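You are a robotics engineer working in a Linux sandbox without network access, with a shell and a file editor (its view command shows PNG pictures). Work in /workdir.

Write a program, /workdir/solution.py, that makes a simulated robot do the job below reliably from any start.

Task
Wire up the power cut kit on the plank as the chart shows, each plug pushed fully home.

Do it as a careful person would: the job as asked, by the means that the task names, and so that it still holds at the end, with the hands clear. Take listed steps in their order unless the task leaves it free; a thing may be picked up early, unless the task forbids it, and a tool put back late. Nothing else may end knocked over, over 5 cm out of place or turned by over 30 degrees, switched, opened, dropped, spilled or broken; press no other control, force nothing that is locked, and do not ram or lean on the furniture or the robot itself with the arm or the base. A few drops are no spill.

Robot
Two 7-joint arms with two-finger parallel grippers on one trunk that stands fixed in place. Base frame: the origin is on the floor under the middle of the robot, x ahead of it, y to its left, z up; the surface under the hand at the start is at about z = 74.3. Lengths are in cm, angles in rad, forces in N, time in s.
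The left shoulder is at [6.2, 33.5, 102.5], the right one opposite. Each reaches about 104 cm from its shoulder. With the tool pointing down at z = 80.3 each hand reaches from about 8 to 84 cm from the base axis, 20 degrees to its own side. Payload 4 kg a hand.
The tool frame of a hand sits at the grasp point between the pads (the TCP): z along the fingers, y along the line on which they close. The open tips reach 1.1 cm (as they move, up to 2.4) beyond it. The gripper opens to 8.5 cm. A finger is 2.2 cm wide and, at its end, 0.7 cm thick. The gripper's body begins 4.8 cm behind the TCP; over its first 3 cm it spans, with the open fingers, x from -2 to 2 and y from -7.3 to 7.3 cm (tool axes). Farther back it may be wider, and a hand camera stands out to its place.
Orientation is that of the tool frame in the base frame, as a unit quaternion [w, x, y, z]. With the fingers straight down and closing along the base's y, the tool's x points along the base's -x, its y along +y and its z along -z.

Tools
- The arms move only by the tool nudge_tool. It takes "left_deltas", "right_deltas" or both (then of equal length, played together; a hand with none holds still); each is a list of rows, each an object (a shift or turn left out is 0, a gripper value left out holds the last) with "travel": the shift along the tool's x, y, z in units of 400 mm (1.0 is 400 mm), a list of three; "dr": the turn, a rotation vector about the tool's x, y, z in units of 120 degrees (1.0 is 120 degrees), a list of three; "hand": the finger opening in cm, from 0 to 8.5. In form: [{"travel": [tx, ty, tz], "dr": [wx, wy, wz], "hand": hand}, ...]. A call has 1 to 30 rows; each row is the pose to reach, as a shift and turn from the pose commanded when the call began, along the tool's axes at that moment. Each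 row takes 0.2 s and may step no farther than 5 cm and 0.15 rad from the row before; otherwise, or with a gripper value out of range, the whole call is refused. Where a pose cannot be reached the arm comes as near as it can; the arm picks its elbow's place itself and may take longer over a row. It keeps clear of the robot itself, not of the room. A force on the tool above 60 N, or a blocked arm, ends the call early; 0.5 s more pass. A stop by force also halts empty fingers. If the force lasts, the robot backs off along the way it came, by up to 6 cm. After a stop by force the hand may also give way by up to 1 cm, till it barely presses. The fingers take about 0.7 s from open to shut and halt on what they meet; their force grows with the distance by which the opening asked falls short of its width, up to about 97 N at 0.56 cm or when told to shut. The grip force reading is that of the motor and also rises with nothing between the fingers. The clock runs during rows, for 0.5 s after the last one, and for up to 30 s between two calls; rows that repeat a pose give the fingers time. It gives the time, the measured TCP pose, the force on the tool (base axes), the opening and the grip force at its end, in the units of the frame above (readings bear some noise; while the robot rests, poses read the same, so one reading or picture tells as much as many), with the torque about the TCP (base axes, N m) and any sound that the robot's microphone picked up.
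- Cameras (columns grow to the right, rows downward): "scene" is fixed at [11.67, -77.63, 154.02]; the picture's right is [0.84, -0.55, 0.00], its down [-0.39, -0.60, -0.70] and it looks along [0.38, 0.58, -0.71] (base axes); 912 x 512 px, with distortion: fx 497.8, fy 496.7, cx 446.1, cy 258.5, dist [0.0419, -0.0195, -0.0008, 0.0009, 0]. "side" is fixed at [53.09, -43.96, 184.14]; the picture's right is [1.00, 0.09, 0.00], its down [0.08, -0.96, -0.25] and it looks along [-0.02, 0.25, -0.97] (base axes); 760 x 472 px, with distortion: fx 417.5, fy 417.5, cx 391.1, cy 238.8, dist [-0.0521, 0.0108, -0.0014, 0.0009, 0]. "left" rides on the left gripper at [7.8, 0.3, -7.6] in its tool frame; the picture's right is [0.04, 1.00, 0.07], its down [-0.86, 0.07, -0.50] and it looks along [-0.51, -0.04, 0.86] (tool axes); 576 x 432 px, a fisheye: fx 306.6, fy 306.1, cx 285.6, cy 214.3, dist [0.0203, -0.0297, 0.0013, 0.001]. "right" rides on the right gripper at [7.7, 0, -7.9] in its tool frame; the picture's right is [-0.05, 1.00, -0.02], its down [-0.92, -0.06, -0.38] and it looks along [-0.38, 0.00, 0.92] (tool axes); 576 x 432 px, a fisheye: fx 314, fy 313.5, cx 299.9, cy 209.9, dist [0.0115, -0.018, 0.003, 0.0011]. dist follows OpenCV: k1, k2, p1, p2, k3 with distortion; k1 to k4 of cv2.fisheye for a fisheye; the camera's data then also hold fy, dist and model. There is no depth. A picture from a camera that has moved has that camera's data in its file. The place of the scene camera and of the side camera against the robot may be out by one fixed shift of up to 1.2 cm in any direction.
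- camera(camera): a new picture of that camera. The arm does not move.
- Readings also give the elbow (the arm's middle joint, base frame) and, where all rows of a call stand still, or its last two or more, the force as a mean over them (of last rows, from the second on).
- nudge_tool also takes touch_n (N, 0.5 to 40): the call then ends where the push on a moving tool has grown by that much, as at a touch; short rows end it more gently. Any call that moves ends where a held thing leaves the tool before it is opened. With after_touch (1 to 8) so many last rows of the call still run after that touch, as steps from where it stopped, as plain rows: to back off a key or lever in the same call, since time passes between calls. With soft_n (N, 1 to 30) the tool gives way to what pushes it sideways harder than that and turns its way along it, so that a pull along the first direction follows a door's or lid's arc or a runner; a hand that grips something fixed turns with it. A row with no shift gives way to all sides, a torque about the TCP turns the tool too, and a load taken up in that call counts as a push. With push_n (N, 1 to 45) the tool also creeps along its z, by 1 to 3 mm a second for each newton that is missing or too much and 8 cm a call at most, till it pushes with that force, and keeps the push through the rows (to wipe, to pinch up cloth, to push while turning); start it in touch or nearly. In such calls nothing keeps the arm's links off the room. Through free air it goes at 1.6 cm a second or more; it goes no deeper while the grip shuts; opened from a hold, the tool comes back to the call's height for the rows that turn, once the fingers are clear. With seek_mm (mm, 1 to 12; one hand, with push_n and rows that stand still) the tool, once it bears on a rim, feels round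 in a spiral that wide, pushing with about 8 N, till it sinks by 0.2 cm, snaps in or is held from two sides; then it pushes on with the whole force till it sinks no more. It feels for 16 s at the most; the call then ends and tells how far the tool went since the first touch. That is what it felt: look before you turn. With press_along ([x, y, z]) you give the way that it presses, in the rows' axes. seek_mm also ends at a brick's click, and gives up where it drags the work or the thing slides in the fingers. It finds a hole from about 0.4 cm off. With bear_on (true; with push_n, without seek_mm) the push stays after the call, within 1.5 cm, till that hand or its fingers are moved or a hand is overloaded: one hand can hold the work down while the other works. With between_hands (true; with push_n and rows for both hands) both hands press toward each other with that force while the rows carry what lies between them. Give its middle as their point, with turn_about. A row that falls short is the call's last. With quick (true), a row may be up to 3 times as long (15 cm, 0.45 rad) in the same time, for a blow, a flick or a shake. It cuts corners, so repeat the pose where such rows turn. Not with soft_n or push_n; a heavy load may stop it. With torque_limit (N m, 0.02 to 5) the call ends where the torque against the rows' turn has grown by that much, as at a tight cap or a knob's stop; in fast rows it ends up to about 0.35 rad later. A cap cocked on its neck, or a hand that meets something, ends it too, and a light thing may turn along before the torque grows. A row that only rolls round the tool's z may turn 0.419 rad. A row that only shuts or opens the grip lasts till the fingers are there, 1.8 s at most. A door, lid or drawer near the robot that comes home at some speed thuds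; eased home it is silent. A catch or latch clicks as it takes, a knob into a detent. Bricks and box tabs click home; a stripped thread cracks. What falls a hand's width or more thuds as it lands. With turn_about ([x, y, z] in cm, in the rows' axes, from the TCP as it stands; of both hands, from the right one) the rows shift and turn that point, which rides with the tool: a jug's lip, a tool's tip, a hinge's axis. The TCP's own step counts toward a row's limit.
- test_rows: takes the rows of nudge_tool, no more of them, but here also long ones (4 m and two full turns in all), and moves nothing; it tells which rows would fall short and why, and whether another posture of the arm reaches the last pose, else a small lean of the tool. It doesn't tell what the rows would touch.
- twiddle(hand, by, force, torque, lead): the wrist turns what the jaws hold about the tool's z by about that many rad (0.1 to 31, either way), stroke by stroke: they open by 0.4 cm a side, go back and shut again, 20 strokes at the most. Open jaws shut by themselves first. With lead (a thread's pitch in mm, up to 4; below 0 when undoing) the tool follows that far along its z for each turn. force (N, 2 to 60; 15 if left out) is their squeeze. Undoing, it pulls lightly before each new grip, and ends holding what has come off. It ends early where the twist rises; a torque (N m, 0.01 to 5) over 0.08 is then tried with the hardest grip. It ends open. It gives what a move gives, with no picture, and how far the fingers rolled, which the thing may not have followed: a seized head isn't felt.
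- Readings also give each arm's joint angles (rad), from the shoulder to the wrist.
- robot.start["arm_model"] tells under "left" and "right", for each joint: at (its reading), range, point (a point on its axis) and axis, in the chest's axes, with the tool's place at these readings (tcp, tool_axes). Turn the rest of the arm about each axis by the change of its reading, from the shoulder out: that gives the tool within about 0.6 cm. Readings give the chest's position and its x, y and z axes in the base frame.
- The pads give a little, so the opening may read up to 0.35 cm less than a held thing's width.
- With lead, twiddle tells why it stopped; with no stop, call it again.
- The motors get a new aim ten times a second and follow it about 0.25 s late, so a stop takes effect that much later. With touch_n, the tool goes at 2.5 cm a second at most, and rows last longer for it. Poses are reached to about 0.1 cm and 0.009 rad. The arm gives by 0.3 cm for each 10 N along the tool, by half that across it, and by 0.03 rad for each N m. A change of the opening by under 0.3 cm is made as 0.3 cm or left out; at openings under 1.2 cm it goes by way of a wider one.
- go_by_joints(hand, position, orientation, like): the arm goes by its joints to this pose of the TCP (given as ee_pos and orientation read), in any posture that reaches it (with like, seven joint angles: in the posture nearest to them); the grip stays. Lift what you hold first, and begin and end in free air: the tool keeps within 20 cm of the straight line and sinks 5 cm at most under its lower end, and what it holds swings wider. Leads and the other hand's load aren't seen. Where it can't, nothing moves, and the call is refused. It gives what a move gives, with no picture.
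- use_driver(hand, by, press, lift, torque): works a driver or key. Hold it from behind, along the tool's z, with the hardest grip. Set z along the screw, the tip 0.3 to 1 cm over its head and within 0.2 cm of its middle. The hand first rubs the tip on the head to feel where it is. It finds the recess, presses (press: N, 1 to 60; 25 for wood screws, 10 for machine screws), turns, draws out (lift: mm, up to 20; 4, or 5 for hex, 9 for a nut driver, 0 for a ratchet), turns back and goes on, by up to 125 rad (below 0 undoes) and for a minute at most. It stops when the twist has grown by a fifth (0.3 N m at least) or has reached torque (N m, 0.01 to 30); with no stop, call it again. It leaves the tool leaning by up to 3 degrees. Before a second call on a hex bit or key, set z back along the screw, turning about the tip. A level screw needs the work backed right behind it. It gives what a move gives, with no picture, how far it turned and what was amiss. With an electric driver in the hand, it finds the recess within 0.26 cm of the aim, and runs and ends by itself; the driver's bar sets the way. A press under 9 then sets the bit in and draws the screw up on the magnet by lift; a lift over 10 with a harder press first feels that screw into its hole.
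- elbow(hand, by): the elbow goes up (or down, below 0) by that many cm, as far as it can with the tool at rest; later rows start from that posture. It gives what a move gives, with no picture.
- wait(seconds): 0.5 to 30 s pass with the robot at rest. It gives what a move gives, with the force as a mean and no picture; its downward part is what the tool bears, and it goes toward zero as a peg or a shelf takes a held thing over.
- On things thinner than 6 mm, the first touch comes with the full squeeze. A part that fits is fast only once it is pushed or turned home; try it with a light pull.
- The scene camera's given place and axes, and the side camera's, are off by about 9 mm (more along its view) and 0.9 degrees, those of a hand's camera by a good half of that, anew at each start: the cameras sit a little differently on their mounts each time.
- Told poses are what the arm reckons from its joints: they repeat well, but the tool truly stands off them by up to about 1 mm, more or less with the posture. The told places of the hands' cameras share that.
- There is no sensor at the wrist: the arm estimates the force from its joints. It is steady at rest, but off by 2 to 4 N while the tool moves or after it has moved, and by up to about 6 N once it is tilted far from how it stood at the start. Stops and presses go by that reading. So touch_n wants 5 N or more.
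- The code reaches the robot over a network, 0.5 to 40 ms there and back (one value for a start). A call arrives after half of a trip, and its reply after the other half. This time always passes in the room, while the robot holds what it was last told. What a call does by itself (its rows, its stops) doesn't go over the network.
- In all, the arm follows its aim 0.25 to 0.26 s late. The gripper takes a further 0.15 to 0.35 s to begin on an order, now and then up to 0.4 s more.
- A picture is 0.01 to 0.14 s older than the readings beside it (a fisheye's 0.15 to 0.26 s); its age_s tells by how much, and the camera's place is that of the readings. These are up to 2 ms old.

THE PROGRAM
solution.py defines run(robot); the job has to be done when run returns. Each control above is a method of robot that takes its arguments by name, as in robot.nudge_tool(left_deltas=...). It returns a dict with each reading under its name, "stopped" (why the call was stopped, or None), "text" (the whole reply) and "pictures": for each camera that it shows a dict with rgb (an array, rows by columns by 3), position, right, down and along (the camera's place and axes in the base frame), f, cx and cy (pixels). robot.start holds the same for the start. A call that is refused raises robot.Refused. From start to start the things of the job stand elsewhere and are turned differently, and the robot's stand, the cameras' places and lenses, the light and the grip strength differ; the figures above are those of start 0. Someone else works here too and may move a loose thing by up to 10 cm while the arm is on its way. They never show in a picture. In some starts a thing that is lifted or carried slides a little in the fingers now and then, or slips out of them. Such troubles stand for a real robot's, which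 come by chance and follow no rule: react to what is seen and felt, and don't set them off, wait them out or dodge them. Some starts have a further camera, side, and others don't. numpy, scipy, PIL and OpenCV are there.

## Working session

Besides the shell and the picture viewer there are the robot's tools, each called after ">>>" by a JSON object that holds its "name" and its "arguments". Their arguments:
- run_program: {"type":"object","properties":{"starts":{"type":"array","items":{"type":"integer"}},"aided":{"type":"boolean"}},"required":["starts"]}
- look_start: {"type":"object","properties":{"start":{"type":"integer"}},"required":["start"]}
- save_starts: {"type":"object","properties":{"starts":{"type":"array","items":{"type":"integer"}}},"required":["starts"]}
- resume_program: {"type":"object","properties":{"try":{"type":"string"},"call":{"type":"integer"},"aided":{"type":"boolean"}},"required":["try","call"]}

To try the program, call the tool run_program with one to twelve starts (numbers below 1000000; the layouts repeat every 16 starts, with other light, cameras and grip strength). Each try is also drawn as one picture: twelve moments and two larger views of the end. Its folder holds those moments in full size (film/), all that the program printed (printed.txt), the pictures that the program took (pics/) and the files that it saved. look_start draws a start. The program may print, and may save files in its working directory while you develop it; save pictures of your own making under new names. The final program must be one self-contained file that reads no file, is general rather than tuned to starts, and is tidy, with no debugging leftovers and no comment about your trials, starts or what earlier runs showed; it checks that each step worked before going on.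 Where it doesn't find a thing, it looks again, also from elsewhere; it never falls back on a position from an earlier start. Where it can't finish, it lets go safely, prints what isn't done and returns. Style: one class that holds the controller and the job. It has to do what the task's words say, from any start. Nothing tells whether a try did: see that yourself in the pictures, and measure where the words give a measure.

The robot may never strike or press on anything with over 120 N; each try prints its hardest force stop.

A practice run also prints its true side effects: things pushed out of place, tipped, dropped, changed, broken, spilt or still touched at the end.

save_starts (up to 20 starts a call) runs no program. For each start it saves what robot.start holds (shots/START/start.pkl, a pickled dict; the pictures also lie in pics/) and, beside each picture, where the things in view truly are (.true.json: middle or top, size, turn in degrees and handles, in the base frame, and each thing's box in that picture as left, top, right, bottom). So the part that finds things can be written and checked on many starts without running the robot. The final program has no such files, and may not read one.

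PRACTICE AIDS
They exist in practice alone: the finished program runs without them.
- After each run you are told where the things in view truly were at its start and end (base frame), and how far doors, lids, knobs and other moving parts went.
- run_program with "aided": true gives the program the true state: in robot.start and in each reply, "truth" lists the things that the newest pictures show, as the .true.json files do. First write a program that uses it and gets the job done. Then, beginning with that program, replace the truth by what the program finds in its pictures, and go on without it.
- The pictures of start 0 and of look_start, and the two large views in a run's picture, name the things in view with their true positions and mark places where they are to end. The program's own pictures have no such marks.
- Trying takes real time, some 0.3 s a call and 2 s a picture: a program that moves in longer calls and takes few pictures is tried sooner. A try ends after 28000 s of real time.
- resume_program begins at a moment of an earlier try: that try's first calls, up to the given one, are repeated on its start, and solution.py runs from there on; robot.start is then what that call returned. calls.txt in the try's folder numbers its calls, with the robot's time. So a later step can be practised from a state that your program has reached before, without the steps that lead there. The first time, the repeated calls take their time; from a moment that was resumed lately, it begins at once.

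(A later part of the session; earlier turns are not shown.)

```bash
cd /workdir && ls && ls src runs && wc -l src/*.py && cat src/00_head.py src/10_geom.py src/20_arms.py
```

```text
cam.py
e1.py
e2.py
e3.py
lib0.py
montage.py
pics
runs
shots
solution.py
src
start0
t1.py
t2.py
v
runs:
002_start0
003_start0
004_start0
006_start0
006_start1
007_start0
007_start17
007_start19
007_start2
007_start21
007_start23
007_start4
007_start6

src:
00_head.py
10_geom.py
20_arms.py
30_cam.py
40_kit.py
collect.py
   58 src/00_head.py
   26 src/10_geom.py
  156 src/20_arms.py
   43 src/30_cam.py
   57 src/40_kit.py
   35 src/collect.py
  375 total
"""Wires up the power cut kit: five leads, each from the battery unit to its device.

Lengths are in cm, angles in rad, forces in N.

Kit frame: its origin lies on the table under the battery unit's middle socket, x points into
the sockets, y runs to the left along the plank, z is up.
Hand pose: [x, y, z, heading, lean, roll] in the base frame. At zero angles the fingers point
down with the camera on the +x side; lean swings the fingers toward the heading, roll turns
the hand about the heading.
Plug pose: [x, y, z, heading, pitch, roll] of the middle of the plug's body, tip toward the heading.
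"""
import cv2
import numpy as np
from scipy.optimize import least_squares
from scipy.spatial.transform import Rotation

HANDS = ("left", "right")
UP = np.array([0.0, 0.0, 1.0])
DEG = np.pi / 180

# The chart: each lead's two sockets.
CHART = {"red": ("PANEL", "solar panel"), "black": ("RADIO", "radio"),
         "yellow": ("PHONES", "phone dock"), "green": ("LAMP 1", "green lamp"),
         "blue": ("LAMP 2", "blue lamp")}
FLAT_LEADS = ("black", "yellow")

# The kit's build at its nominal size: each socket's place along the plank, and their height.
SOCKETS = {"solar panel": 37.4, "radio": 23.9, "PANEL": 9.0, "RADIO": 4.5, "PHONES": 0.0,
           "LAMP 1": -4.5, "LAMP 2": -9.0, "phone dock": -19.5, "green lamp": -30.3, "blue lamp": -41.0}
FLAT_SOCKETS = tuple(name for lead in FLAT_LEADS for name in CHART[lead])
SOCKET_HEIGHT = 4.75
TABLE_GUESS = 74.3
LEAN = 30 * DEG
WRIST_LENGTH = 31.0
WRIST_REACH = (27.0, 72.0)
TRAVEL_HEIGHT = 12.0
SIGHT_LINE = 12 * DEG


class KitWirer:
    """The controller of both arms and the job."""

    def __init__(self, robot):
        self.robot = robot
        self.now = robot.start
        self.sounds = []
        self.table = TABLE_GUESS
        self.shoulder, self.aim, self.mount, self.mount_error = {}, {}, {}, {}
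        for hand in HANDS:
            model = robot.start["arm_model"][hand]
            self.shoulder[hand] = np.add(model["point"][1], robot.start["chest position"])
            wrist_roll = model["at"][6] * model["axis"][6][2]
            self.aim[hand] = self.measured(hand, near=wrist_roll)
            place, axes = self.aim[hand][:3], self.tool_axes(self.aim[hand])
            picture = robot.start["pictures"][hand]
            self.mount[hand] = axes.T @ (picture["position"] - place)
            self.mount_error[hand] = np.zeros(6)

    # ------------------------------------------------------------------ geometry

    @staticmethod
    def wrap(angle, near=0.0):
        return (angle - near + np.pi) % (2 * np.pi) - np.pi + near

    @staticmethod
    def grid(*axes):
        return np.stack(np.meshgrid(*axes, indexing="ij"), -1).reshape(-1, len(axes)).astype(float)

    @staticmethod
    def turn(heading, pitch=0.0, roll=0.0):
        """Axes (as columns: ahead, left, up) of something with these angles."""
        (a, b, c), (sa, sb, sc) = np.cos([heading, pitch, roll]), np.sin([heading, pitch, roll])
        return (np.array([[a, -sa, 0], [sa, a, 0], [0, 0, 1]]) @ np.array([[1, 0, 0], [0, c, -sc], [0, sc, c]])
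                @ np.array([[b, 0, -sb], [0, 1, 0], [sb, 0, b]]))

    def tool_axes(self, pose):
        return self.turn(*pose[3:]) * [1, -1, -1]

    def to_base(self, points):
        return self.kit_origin + np.asarray(points, float) @ self.turn(self.kit_heading).T

    def to_kit(self, points):
        return (np.asarray(points, float) - self.kit_origin) @ self.turn(self.kit_heading)

    # ---------------------------------------------------------------------- arms

    def call(self, control, **arguments):
        self.now = getattr(self.robot, control)(**arguments)
        if self.now.get("heard"):
            self.sounds.append(str(self.now["heard"]))
        return self.now

    def measured(self, hand, near=None):
        w, x, y, z = self.now[hand + "_orientation"]
        axes = Rotation.from_quat([x, y, z, w]).as_matrix() * [1, -1, -1]
        heading = self.wrap(np.arctan2(-axes[0, 1], axes[1, 1]), self.aim[hand][3] if near is None else near)
        return np.r_[self.now[hand + "_ee_pos"], heading, np.arctan2(axes[2, 0], axes[2, 2]), np.arcsin(axes[2, 1])]

    def force(self, hand):
        return np.array(self.now[hand + "_force"], float)

    def opening(self, hand):
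        return self.now[hand + "_opening"]

    def bearing(self, hand, place):
        way = place[:2] - self.shoulder[hand][:2]
        return np.arctan2(way[1], way[0])

    def rows(self, hand, poses):
        """The poses as rows of nudge_tool."""
        start, axes = self.aim[hand][:3], self.tool_axes(self.aim[hand])
        return [{"travel": (axes.T @ (pose[:3] - start) / 40).tolist(),
                 "dr": (Rotation.from_matrix(axes.T @ self.tool_axes(pose)).as_rotvec() / (120 * DEG)).tolist()}
                for pose in poses]

    def move(self, hand, *targets, step=4.0, opening=None, **options):
        """Goes through the poses on straight lines. Tells whether it got there without a stop."""
        poses, last = [], self.aim[hand]
        for target in targets:
            way = np.asarray(target, float) - last
            swing = np.hypot(abs(way[3]) + 0.6 * abs(way[4]), np.hypot(way[4], way[5]))
            count = int(np.ceil(max(np.linalg.norm(way[:3]) / step, swing / 0.14, 1)))
            poses += [last + way * (k + 1) / count for k in range(count)]
            last = poses[-1]
        for first in range(0, len(poses), 30):
            part = poses[first:first + 30]
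            rows = self.rows(hand, part)
            if opening is not None:
                rows = [dict(row, hand=float(opening)) for row in rows]
            stopped = self.call("nudge_tool", **{hand + "_deltas": rows}, **options)["stopped"]
            self.aim[hand] = part[-1]
            miss = self.measured(hand) - part[-1]
            if stopped or np.linalg.norm(miss[:3]) > 0.6 + 0.07 * np.linalg.norm(self.force(hand)) or np.linalg.norm(miss[3:]) > 0.08:
                self.aim[hand] = self.measured(hand, near=part[len(part) // 2][3])
                return False
        return True

    def grip(self, hand, opening):
        self.call("nudge_tool", **{hand + "_deltas": [{"hand": float(opening)}]})
        return self.opening(hand)

    def chain(self, hand, joints):
        """The tool's place and axes at these joint angles, and how each joint moves it."""
        model = self.robot.start["arm_model"][hand]
        axes, shift, points, ways = np.eye(3), np.array(self.now["chest position"], float), [], []
        for point, axis, angle in zip(np.array(model["point"]), np.array(model["axis"]), joints - model["at"]):
            points.append(axes @ point + shift)
            ways.append(axes @ axis)
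            turn = cv2.Rodrigues(axis * angle)[0]
            shift, axes = shift + axes @ (point - turn @ point), axes @ turn
        place = axes @ model["tcp"] + shift
        rates = np.hstack([np.cross(ways, place - points) / 30, ways]).T
        return place, axes @ np.transpose(model["tool_axes"]), rates

    def posture(self, hand, pose):
        """Joint angles with the elbow up that reach the pose with room to spare, or None."""
        model, axes = self.robot.start["arm_model"][hand], self.tool_axes(pose)
        wrist = pose[:3] - WRIST_LENGTH * axes[:, 2]
        if not WRIST_REACH[0] < np.linalg.norm(wrist - self.shoulder[hand]) < WRIST_REACH[1]:
            return None
        bearing = self.bearing(hand, wrist)
        joints = np.array([model["axis"][0][2] * bearing, 0.7, 0, 1.5, 0, 0.9,
                           model["axis"][6][2] * (pose[3] - bearing)])
        for count in range(24):
            place, turned, rates = self.chain(hand, joints)
            miss = np.r_[(pose[:3] - place) / 30, cv2.Rodrigues(axes @ turned.T)[0].ravel()]
            pull = -joints * [0, 0, 0.5, 0, 0.15, 0, 0] * (count < 18)
            change = pull + rates.T @ np.linalg.solve(rates @ rates.T + 1e-3 * np.eye(6), miss - rates @ pull)
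            joints = joints + change / max(1.0, np.abs(change).max() / 0.4)
        low, high = np.transpose(model["range"])
        spare = min((joints - low).min(), (high - joints).min())
        return joints if np.linalg.norm(miss) < 0.01 and spare > 0.08 else None

    def unwound(self, hand, pose):
        """The pose with its heading in the turn that the wrist can make."""
        pose = np.array(pose, float)
        pose[3] = self.wrap(pose[3], self.bearing(hand, pose[:3] - WRIST_LENGTH * self.tool_axes(pose)[:, 2]))
        return pose

    def straighten(self, hand, pose):
        """Takes the empty hand to the pose by its joints, into the posture with the elbow up."""
        joints = self.posture(hand, pose)
        if joints is None:
            return False
        x, y, z, w = Rotation.from_matrix(self.tool_axes(pose)).as_quat()
        try:
            self.call("go_by_joints", hand=hand, position=pose[:3].tolist(), orientation=[w, x, y, z], like=joints.tolist())
        except self.robot.Refused:
            return False
        self.aim[hand] = self.unwound(hand, self.measured(hand)) if self.now["stopped"] else pose.copy()
        return not self.now["stopped"]

    def contorted(self, hand):
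        joints = self.posture(hand, self.aim[hand])
        return joints is None or np.abs(joints - self.now[hand + "_joint angles"]).max() > 1.0

    def rest_pose(self, hand):
        x, y = self.shoulder[hand][:2]
        return np.array([x + 34, y + 8 * np.sign(y), self.table + 34, 0, 0, 0])

    def park(self, hand):
        pose = self.rest_pose(hand)
        if np.abs(self.aim[hand] - pose).max() < 2 and abs(self.aim[hand][3]) < 0.1:
            return
        self.move(hand, *self.over_the_top(hand, pose))
        if self.contorted(hand):
            self.straighten(hand, pose)

    def over_the_top(self, hand, pose):
        """A way for the empty hand to the pose, above the leads."""
        way = [self.aim[hand].copy(), np.array(pose, float)]
        way = [np.r_[end[:2], self.table + TRAVEL_HEIGHT, end[3:]] for end in way if end[2] < self.table + TRAVEL_HEIGHT - 1]
        return way + [pose]

    def travel(self, hand, pose, opening=None):
        """Takes the empty hand to the pose, with the other hand out of its way."""
        self.park(HANDS[hand == "left"])
        for _ in range(2):
            if self.move(hand, *self.over_the_top(hand, pose), step=4.8, opening=opening):
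                if self.contorted(hand):
                    self.call("elbow", hand=hand, by=30)
                return True
            self.park(hand)
        return False

    def looking_at(self, hand, place, target, heading):
        """The hand pose that shows the target to its camera at the place; all in the kit frame."""
        way = np.subtract(target, place) @ self.turn(heading)
        lean = np.arcsin(way[0] / np.linalg.norm(way)) + SIGHT_LINE
        pose = np.r_[self.to_base(place), self.kit_heading + heading, lean, np.arctan2(way[1], -way[2])]
        pose[:3] -= self.tool_axes(pose) @ self.mount[hand]
        return pose

    def look_from(self, hand, place, target, heading=0.0):
        """A list with the picture taken from there, empty if the hand cannot get there."""
        pose = self.looking_at(hand, place, target, heading)
        if self.posture(hand, pose) is None or not self.travel(hand, pose, opening=8.5):
            return []
        return [self.look(hand)]
```

```bash
cd /workdir && cat src/30_cam.py src/40_kit.py src/collect.py montage.py
```

```text
    # ------------------------------------------------------------------- cameras

    def view_of(self, camera, picture):
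        view = dict(picture, camera=camera, told_place=np.array(picture["position"], float))
        view["told_axes"] = Rotation.from_matrix(
            np.column_stack([picture[key] for key in ("right", "down", "along")])).as_matrix()
        if camera in HANDS:
            view.update(hand_pose=self.measured(camera), opening=self.opening(camera))
        return self.corrected(view, self.mount_error.get(camera, np.zeros(6)))

    @staticmethod
    def corrected(view, error):
        """The view with its camera shifted and turned by the error of its mount."""
        return dict(view, place=view["told_place"] + view["told_axes"] @ error[:3],
                    axes=view["told_axes"] @ cv2.Rodrigues(np.array(error[3:]))[0])

    def look(self, camera):
        return self.view_of(camera, self.robot.camera(camera=camera)["pictures"][camera])

    @staticmethod
    def project(view, points):
        x, y, z = np.moveaxis((np.asarray(points, float) - view["place"]) @ view["axes"], -1, 0)
        k = np.r_[view.get("dist", ()), np.zeros(5)]
        radius = np.hypot(x, y) + 1e-9
        angle = np.arctan2(radius, z)
        if view.get("model") == "fisheye":
            s = angle * angle
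            gain = angle * (1 + s * (k[0] + s * (k[1] + s * (k[2] + s * k[3])))) / radius
            u, v = x * gain, y * gain
        else:
            x, y = x / np.maximum(z, 1e-3), y / np.maximum(z, 1e-3)
            s = x * x + y * y
            gain = 1 + s * (k[0] + s * (k[1] + s * k[4]))
            u = x * gain + 2 * k[2] * x * y + k[3] * (s + 2 * x * x)
            v = y * gain + 2 * k[3] * x * y + k[2] * (s + 2 * y * y)
        pixels = np.stack([u * view["f"] + view["cx"], v * view.get("fy", view["f"]) + view["cy"]], -1)
        return np.where(angle[..., None] < 1.2, pixels, -1000.0)

    def sample(self, view, image, points, outside=0.0):
        """The image's values where the view sees the points (rows x columns x 3)."""
        pixels = self.project(view, points).astype(np.float32)
        return cv2.remap(image, pixels, None, cv2.INTER_LINEAR, borderValue=(outside,) * 4)

    # ------------------------------------------------------------------- the kit

    def kit_colours(self, view):
        """Where the view shows the colours of the kit's devices."""
        rgb = cv2.GaussianBlur(view["rgb"], (0, 0), 1).astype(np.float32)
        table = self.grid(np.linspace(42, 58, 15), np.linspace(-35, 35, 40), [self.table])
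        table = self.sample(view, rgb, table[None])[0]
        table = table[table.min(1) > 0]
        white = np.median(table if len(table) > 20 else rgb.reshape(-1, 3), 0) + 1
        hue, saturation, value = cv2.split(cv2.cvtColor(rgb / white, cv2.COLOR_RGB2HSV))

        def tinted(middle, width, least):
            return (np.abs((hue - middle + 180) % 360 - 180) < width) & (saturation > least)

        masks = {"green": tinted(135, 40, 0.3), "blue": tinted(220, 35, 0.3),
                 "warm": tinted(12, 45, 0.4) & (value > 0.6), "grey": (saturation < 0.2) & (value > 0.55)}
        return {name: cv2.GaussianBlur(mask.astype(np.float32), (0, 0), 2) for name, mask in masks.items()}

    def find_kit(self, views):
        """Places the kit roughly, by the colours of its devices. Tells whether they match."""
        def box(right, left, depth, height):
            return np.r_[self.grid([0], np.linspace(right, left, 3), [2.5, height - 0.5]),
                         self.grid([depth], [right, left], [height])]

        parts = [("green", box(-33, -27.8, 1, 8), 1), ("blue", box(-43.5, -38.3, 1, 8), 1),
                 ("warm", box(-11.3, 11.3, 9, 11), 1), ("warm", box(17, 25.6, 4, 11.5), 0.5),
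                 ("grey", box(-22.7, -16.4, 1, 7.7), 0.5), ("grey", box(34.4, 40.3, 1, 7.5), 0.5),
                 ("grey", self.grid([-2.5], np.linspace(-45, 45, 12), [0]), 1),
                 ("blue", np.r_[self.grid([3.5], [32, 37.5, 43], [11]), self.grid([8], [32, 37.5, 43], [15])], 0.5)]
        colours = [self.kit_colours(view) for view in views]

        def match(poses):
            cos, sin, total = np.cos(poses[:, 2:]), np.sin(poses[:, 2:]), 0
            for name, points, weight in parts:
                x, y, z = 0.975 * points.T
                placed = np.stack(np.broadcast_arrays(poses[:, :1] + cos * x - sin * y,
                                                      poses[:, 1:2] + sin * x + cos * y, self.table + z), -1)
                for view, masks in zip(views, colours):
                    total = total + weight * self.sample(view, masks[name], placed).mean(1)
            return total / len(views) / sum(part[2] for part in parts)

        poses = self.grid(np.arange(54, 86, 2), np.arange(-40, 41, 2), np.arange(-27, 28, 3) * DEG)
        best = poses[match(poses).argmax()]
        poses = best + self.grid(np.linspace(-3, 3, 13), np.linspace(-4, 4, 17), np.linspace(-4, 4, 17) * DEG)
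        scores = match(poses)
        x, y, self.kit_heading = poses[scores.argmax()]
        self.kit_origin = np.array([x, y, self.table])
        return scores.max() > 0.4

    def socket_views(self, hand):
        """Pictures of this hand's half of the sockets, with the camera turned many ways."""
        side, views = 1 if hand == "left" else -1, []
        for distance, along, heading in ((16, 30, 120), (16, 8, 80), (9, 2, 0), (9, 17, 0), (9, 33, 0),
                                         (16, 31, -70), (16, 12, -130)):
            views += self.look_from(hand, (-distance, side * along, 22), (-2, side * along, 4), side * heading * DEG)
        return views

import pickle, time
np.set_printoptions(precision=2,suppress=True,linewidth=200)
def run(robot):
    t0=time.time()
    k=KitWirer(robot); D={'truth':robot.start['truth']}
    cl=k.call
    def call(c,**kw):
        r=cl(c,**kw); h=kw.get('hand') or ('left' if 'left_deltas' in kw else 'right')
        print(c,h,k.measured(h),k.force(h),np.array(k.now[h+'_joint angles']),k.now[h+'_elbow'][2],k.now['clock'],{a:b for a,b in k.now.items() if not a.startswith(('left','right','chest','text','pict','truth','clock','stopped ')) and b})
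        return r
    k.call=call
    D['start']=[k.view_of(c,p) for c,p in robot.start['pictures'].items()]
    k.find_kit(D['start']); D['kit']=(k.kit_origin,k.kit_heading); D['robot']={a:b for a,b in robot.start.items()}
    for h in HANDS: k.straighten(h,k.rest_pose(h))
    D['cal']=[];D['survey']=[];D['close']=[];D['touch']=[]
    for h,side,cols in (('left',1,('red','black')),('right',-1,('yellow','green','blue'))):
        D['cal']+=k.socket_views(h)
        for u in (4,22,40):
            D['survey']+=k.look_from(h,(-14,u*side,35),(-15,u*side,0))
        for t in D['truth']:
            if t['name'].endswith('plug') and t['name'].split()[0] in cols:
                c=np.array(t['centre']); vs=[]
                for du in (-7,7):
                    q=k.to_kit(c); p=np.array([min(q[0],-5),q[1]+du,21.5])
                    vs+=k.look_from(h,p,q+[0,du,0])
                D['close'].append((t,vs))
        pts=np.array([c for t in D['truth'] for c in t.get('corners',[])+[t['centre']]])
        for us in ((36,40,44,48),(0,4,8,12)):
            C=k.to_base(k.grid([-6,-9],side*np.array(us),[4.8])); c=C[np.linalg.norm(C[:,None,:2]-pts[:,:2],axis=2).min(1).argmax()]
            p=np.r_[c,k.kit_heading,LEAN,0]
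            if not k.travel(h,p,opening=1.3): continue
            k.move(h,p-[0,0,4,0,0,0],step=.4,touch_n=6); a=k.measured(h)
            k.move(h,k.aim[h]-[0,0,.25,0,0,0]); D['touch'].append((h,a,k.measured(h),k.force(h)))
    pickle.dump(D,open('data.pkl','wb'))
    print(' '*1500); print(len(D['cal']),len(D['survey']),[len(v) for t,v in D['close']],[(t[1][2].item(),t[2][2].item()) for t in D['touch']],round(time.time()-t0))
import sys, cv2, numpy as np
def montage(files, out, cols, scale=1.0):
    ims=[cv2.imread(f) if isinstance(f,str) else f for f in files]
    h=max(i.shape[0] for i in ims); w=max(i.shape[1] for i in ims)
    rows=(len(ims)+cols-1)//cols
    M=np.zeros((rows*h,cols*w,3),np.uint8)
    for k,i in enumerate(ims):
        M[k//cols*h:k//cols*h+i.shape[0],k%cols*w:k%cols*w+i.shape[1]]=i
    if scale!=1: M=cv2.resize(M,None,fx=scale,fy=scale,interpolation=cv2.INTER_AREA if scale<1 else cv2.INTER_CUBIC)
    cv2.imwrite(out,M)
if __name__=='__main__':
    montage(sys.argv[4:],sys.argv[1],int(sys.argv[2]),float(sys.argv[3]))
```

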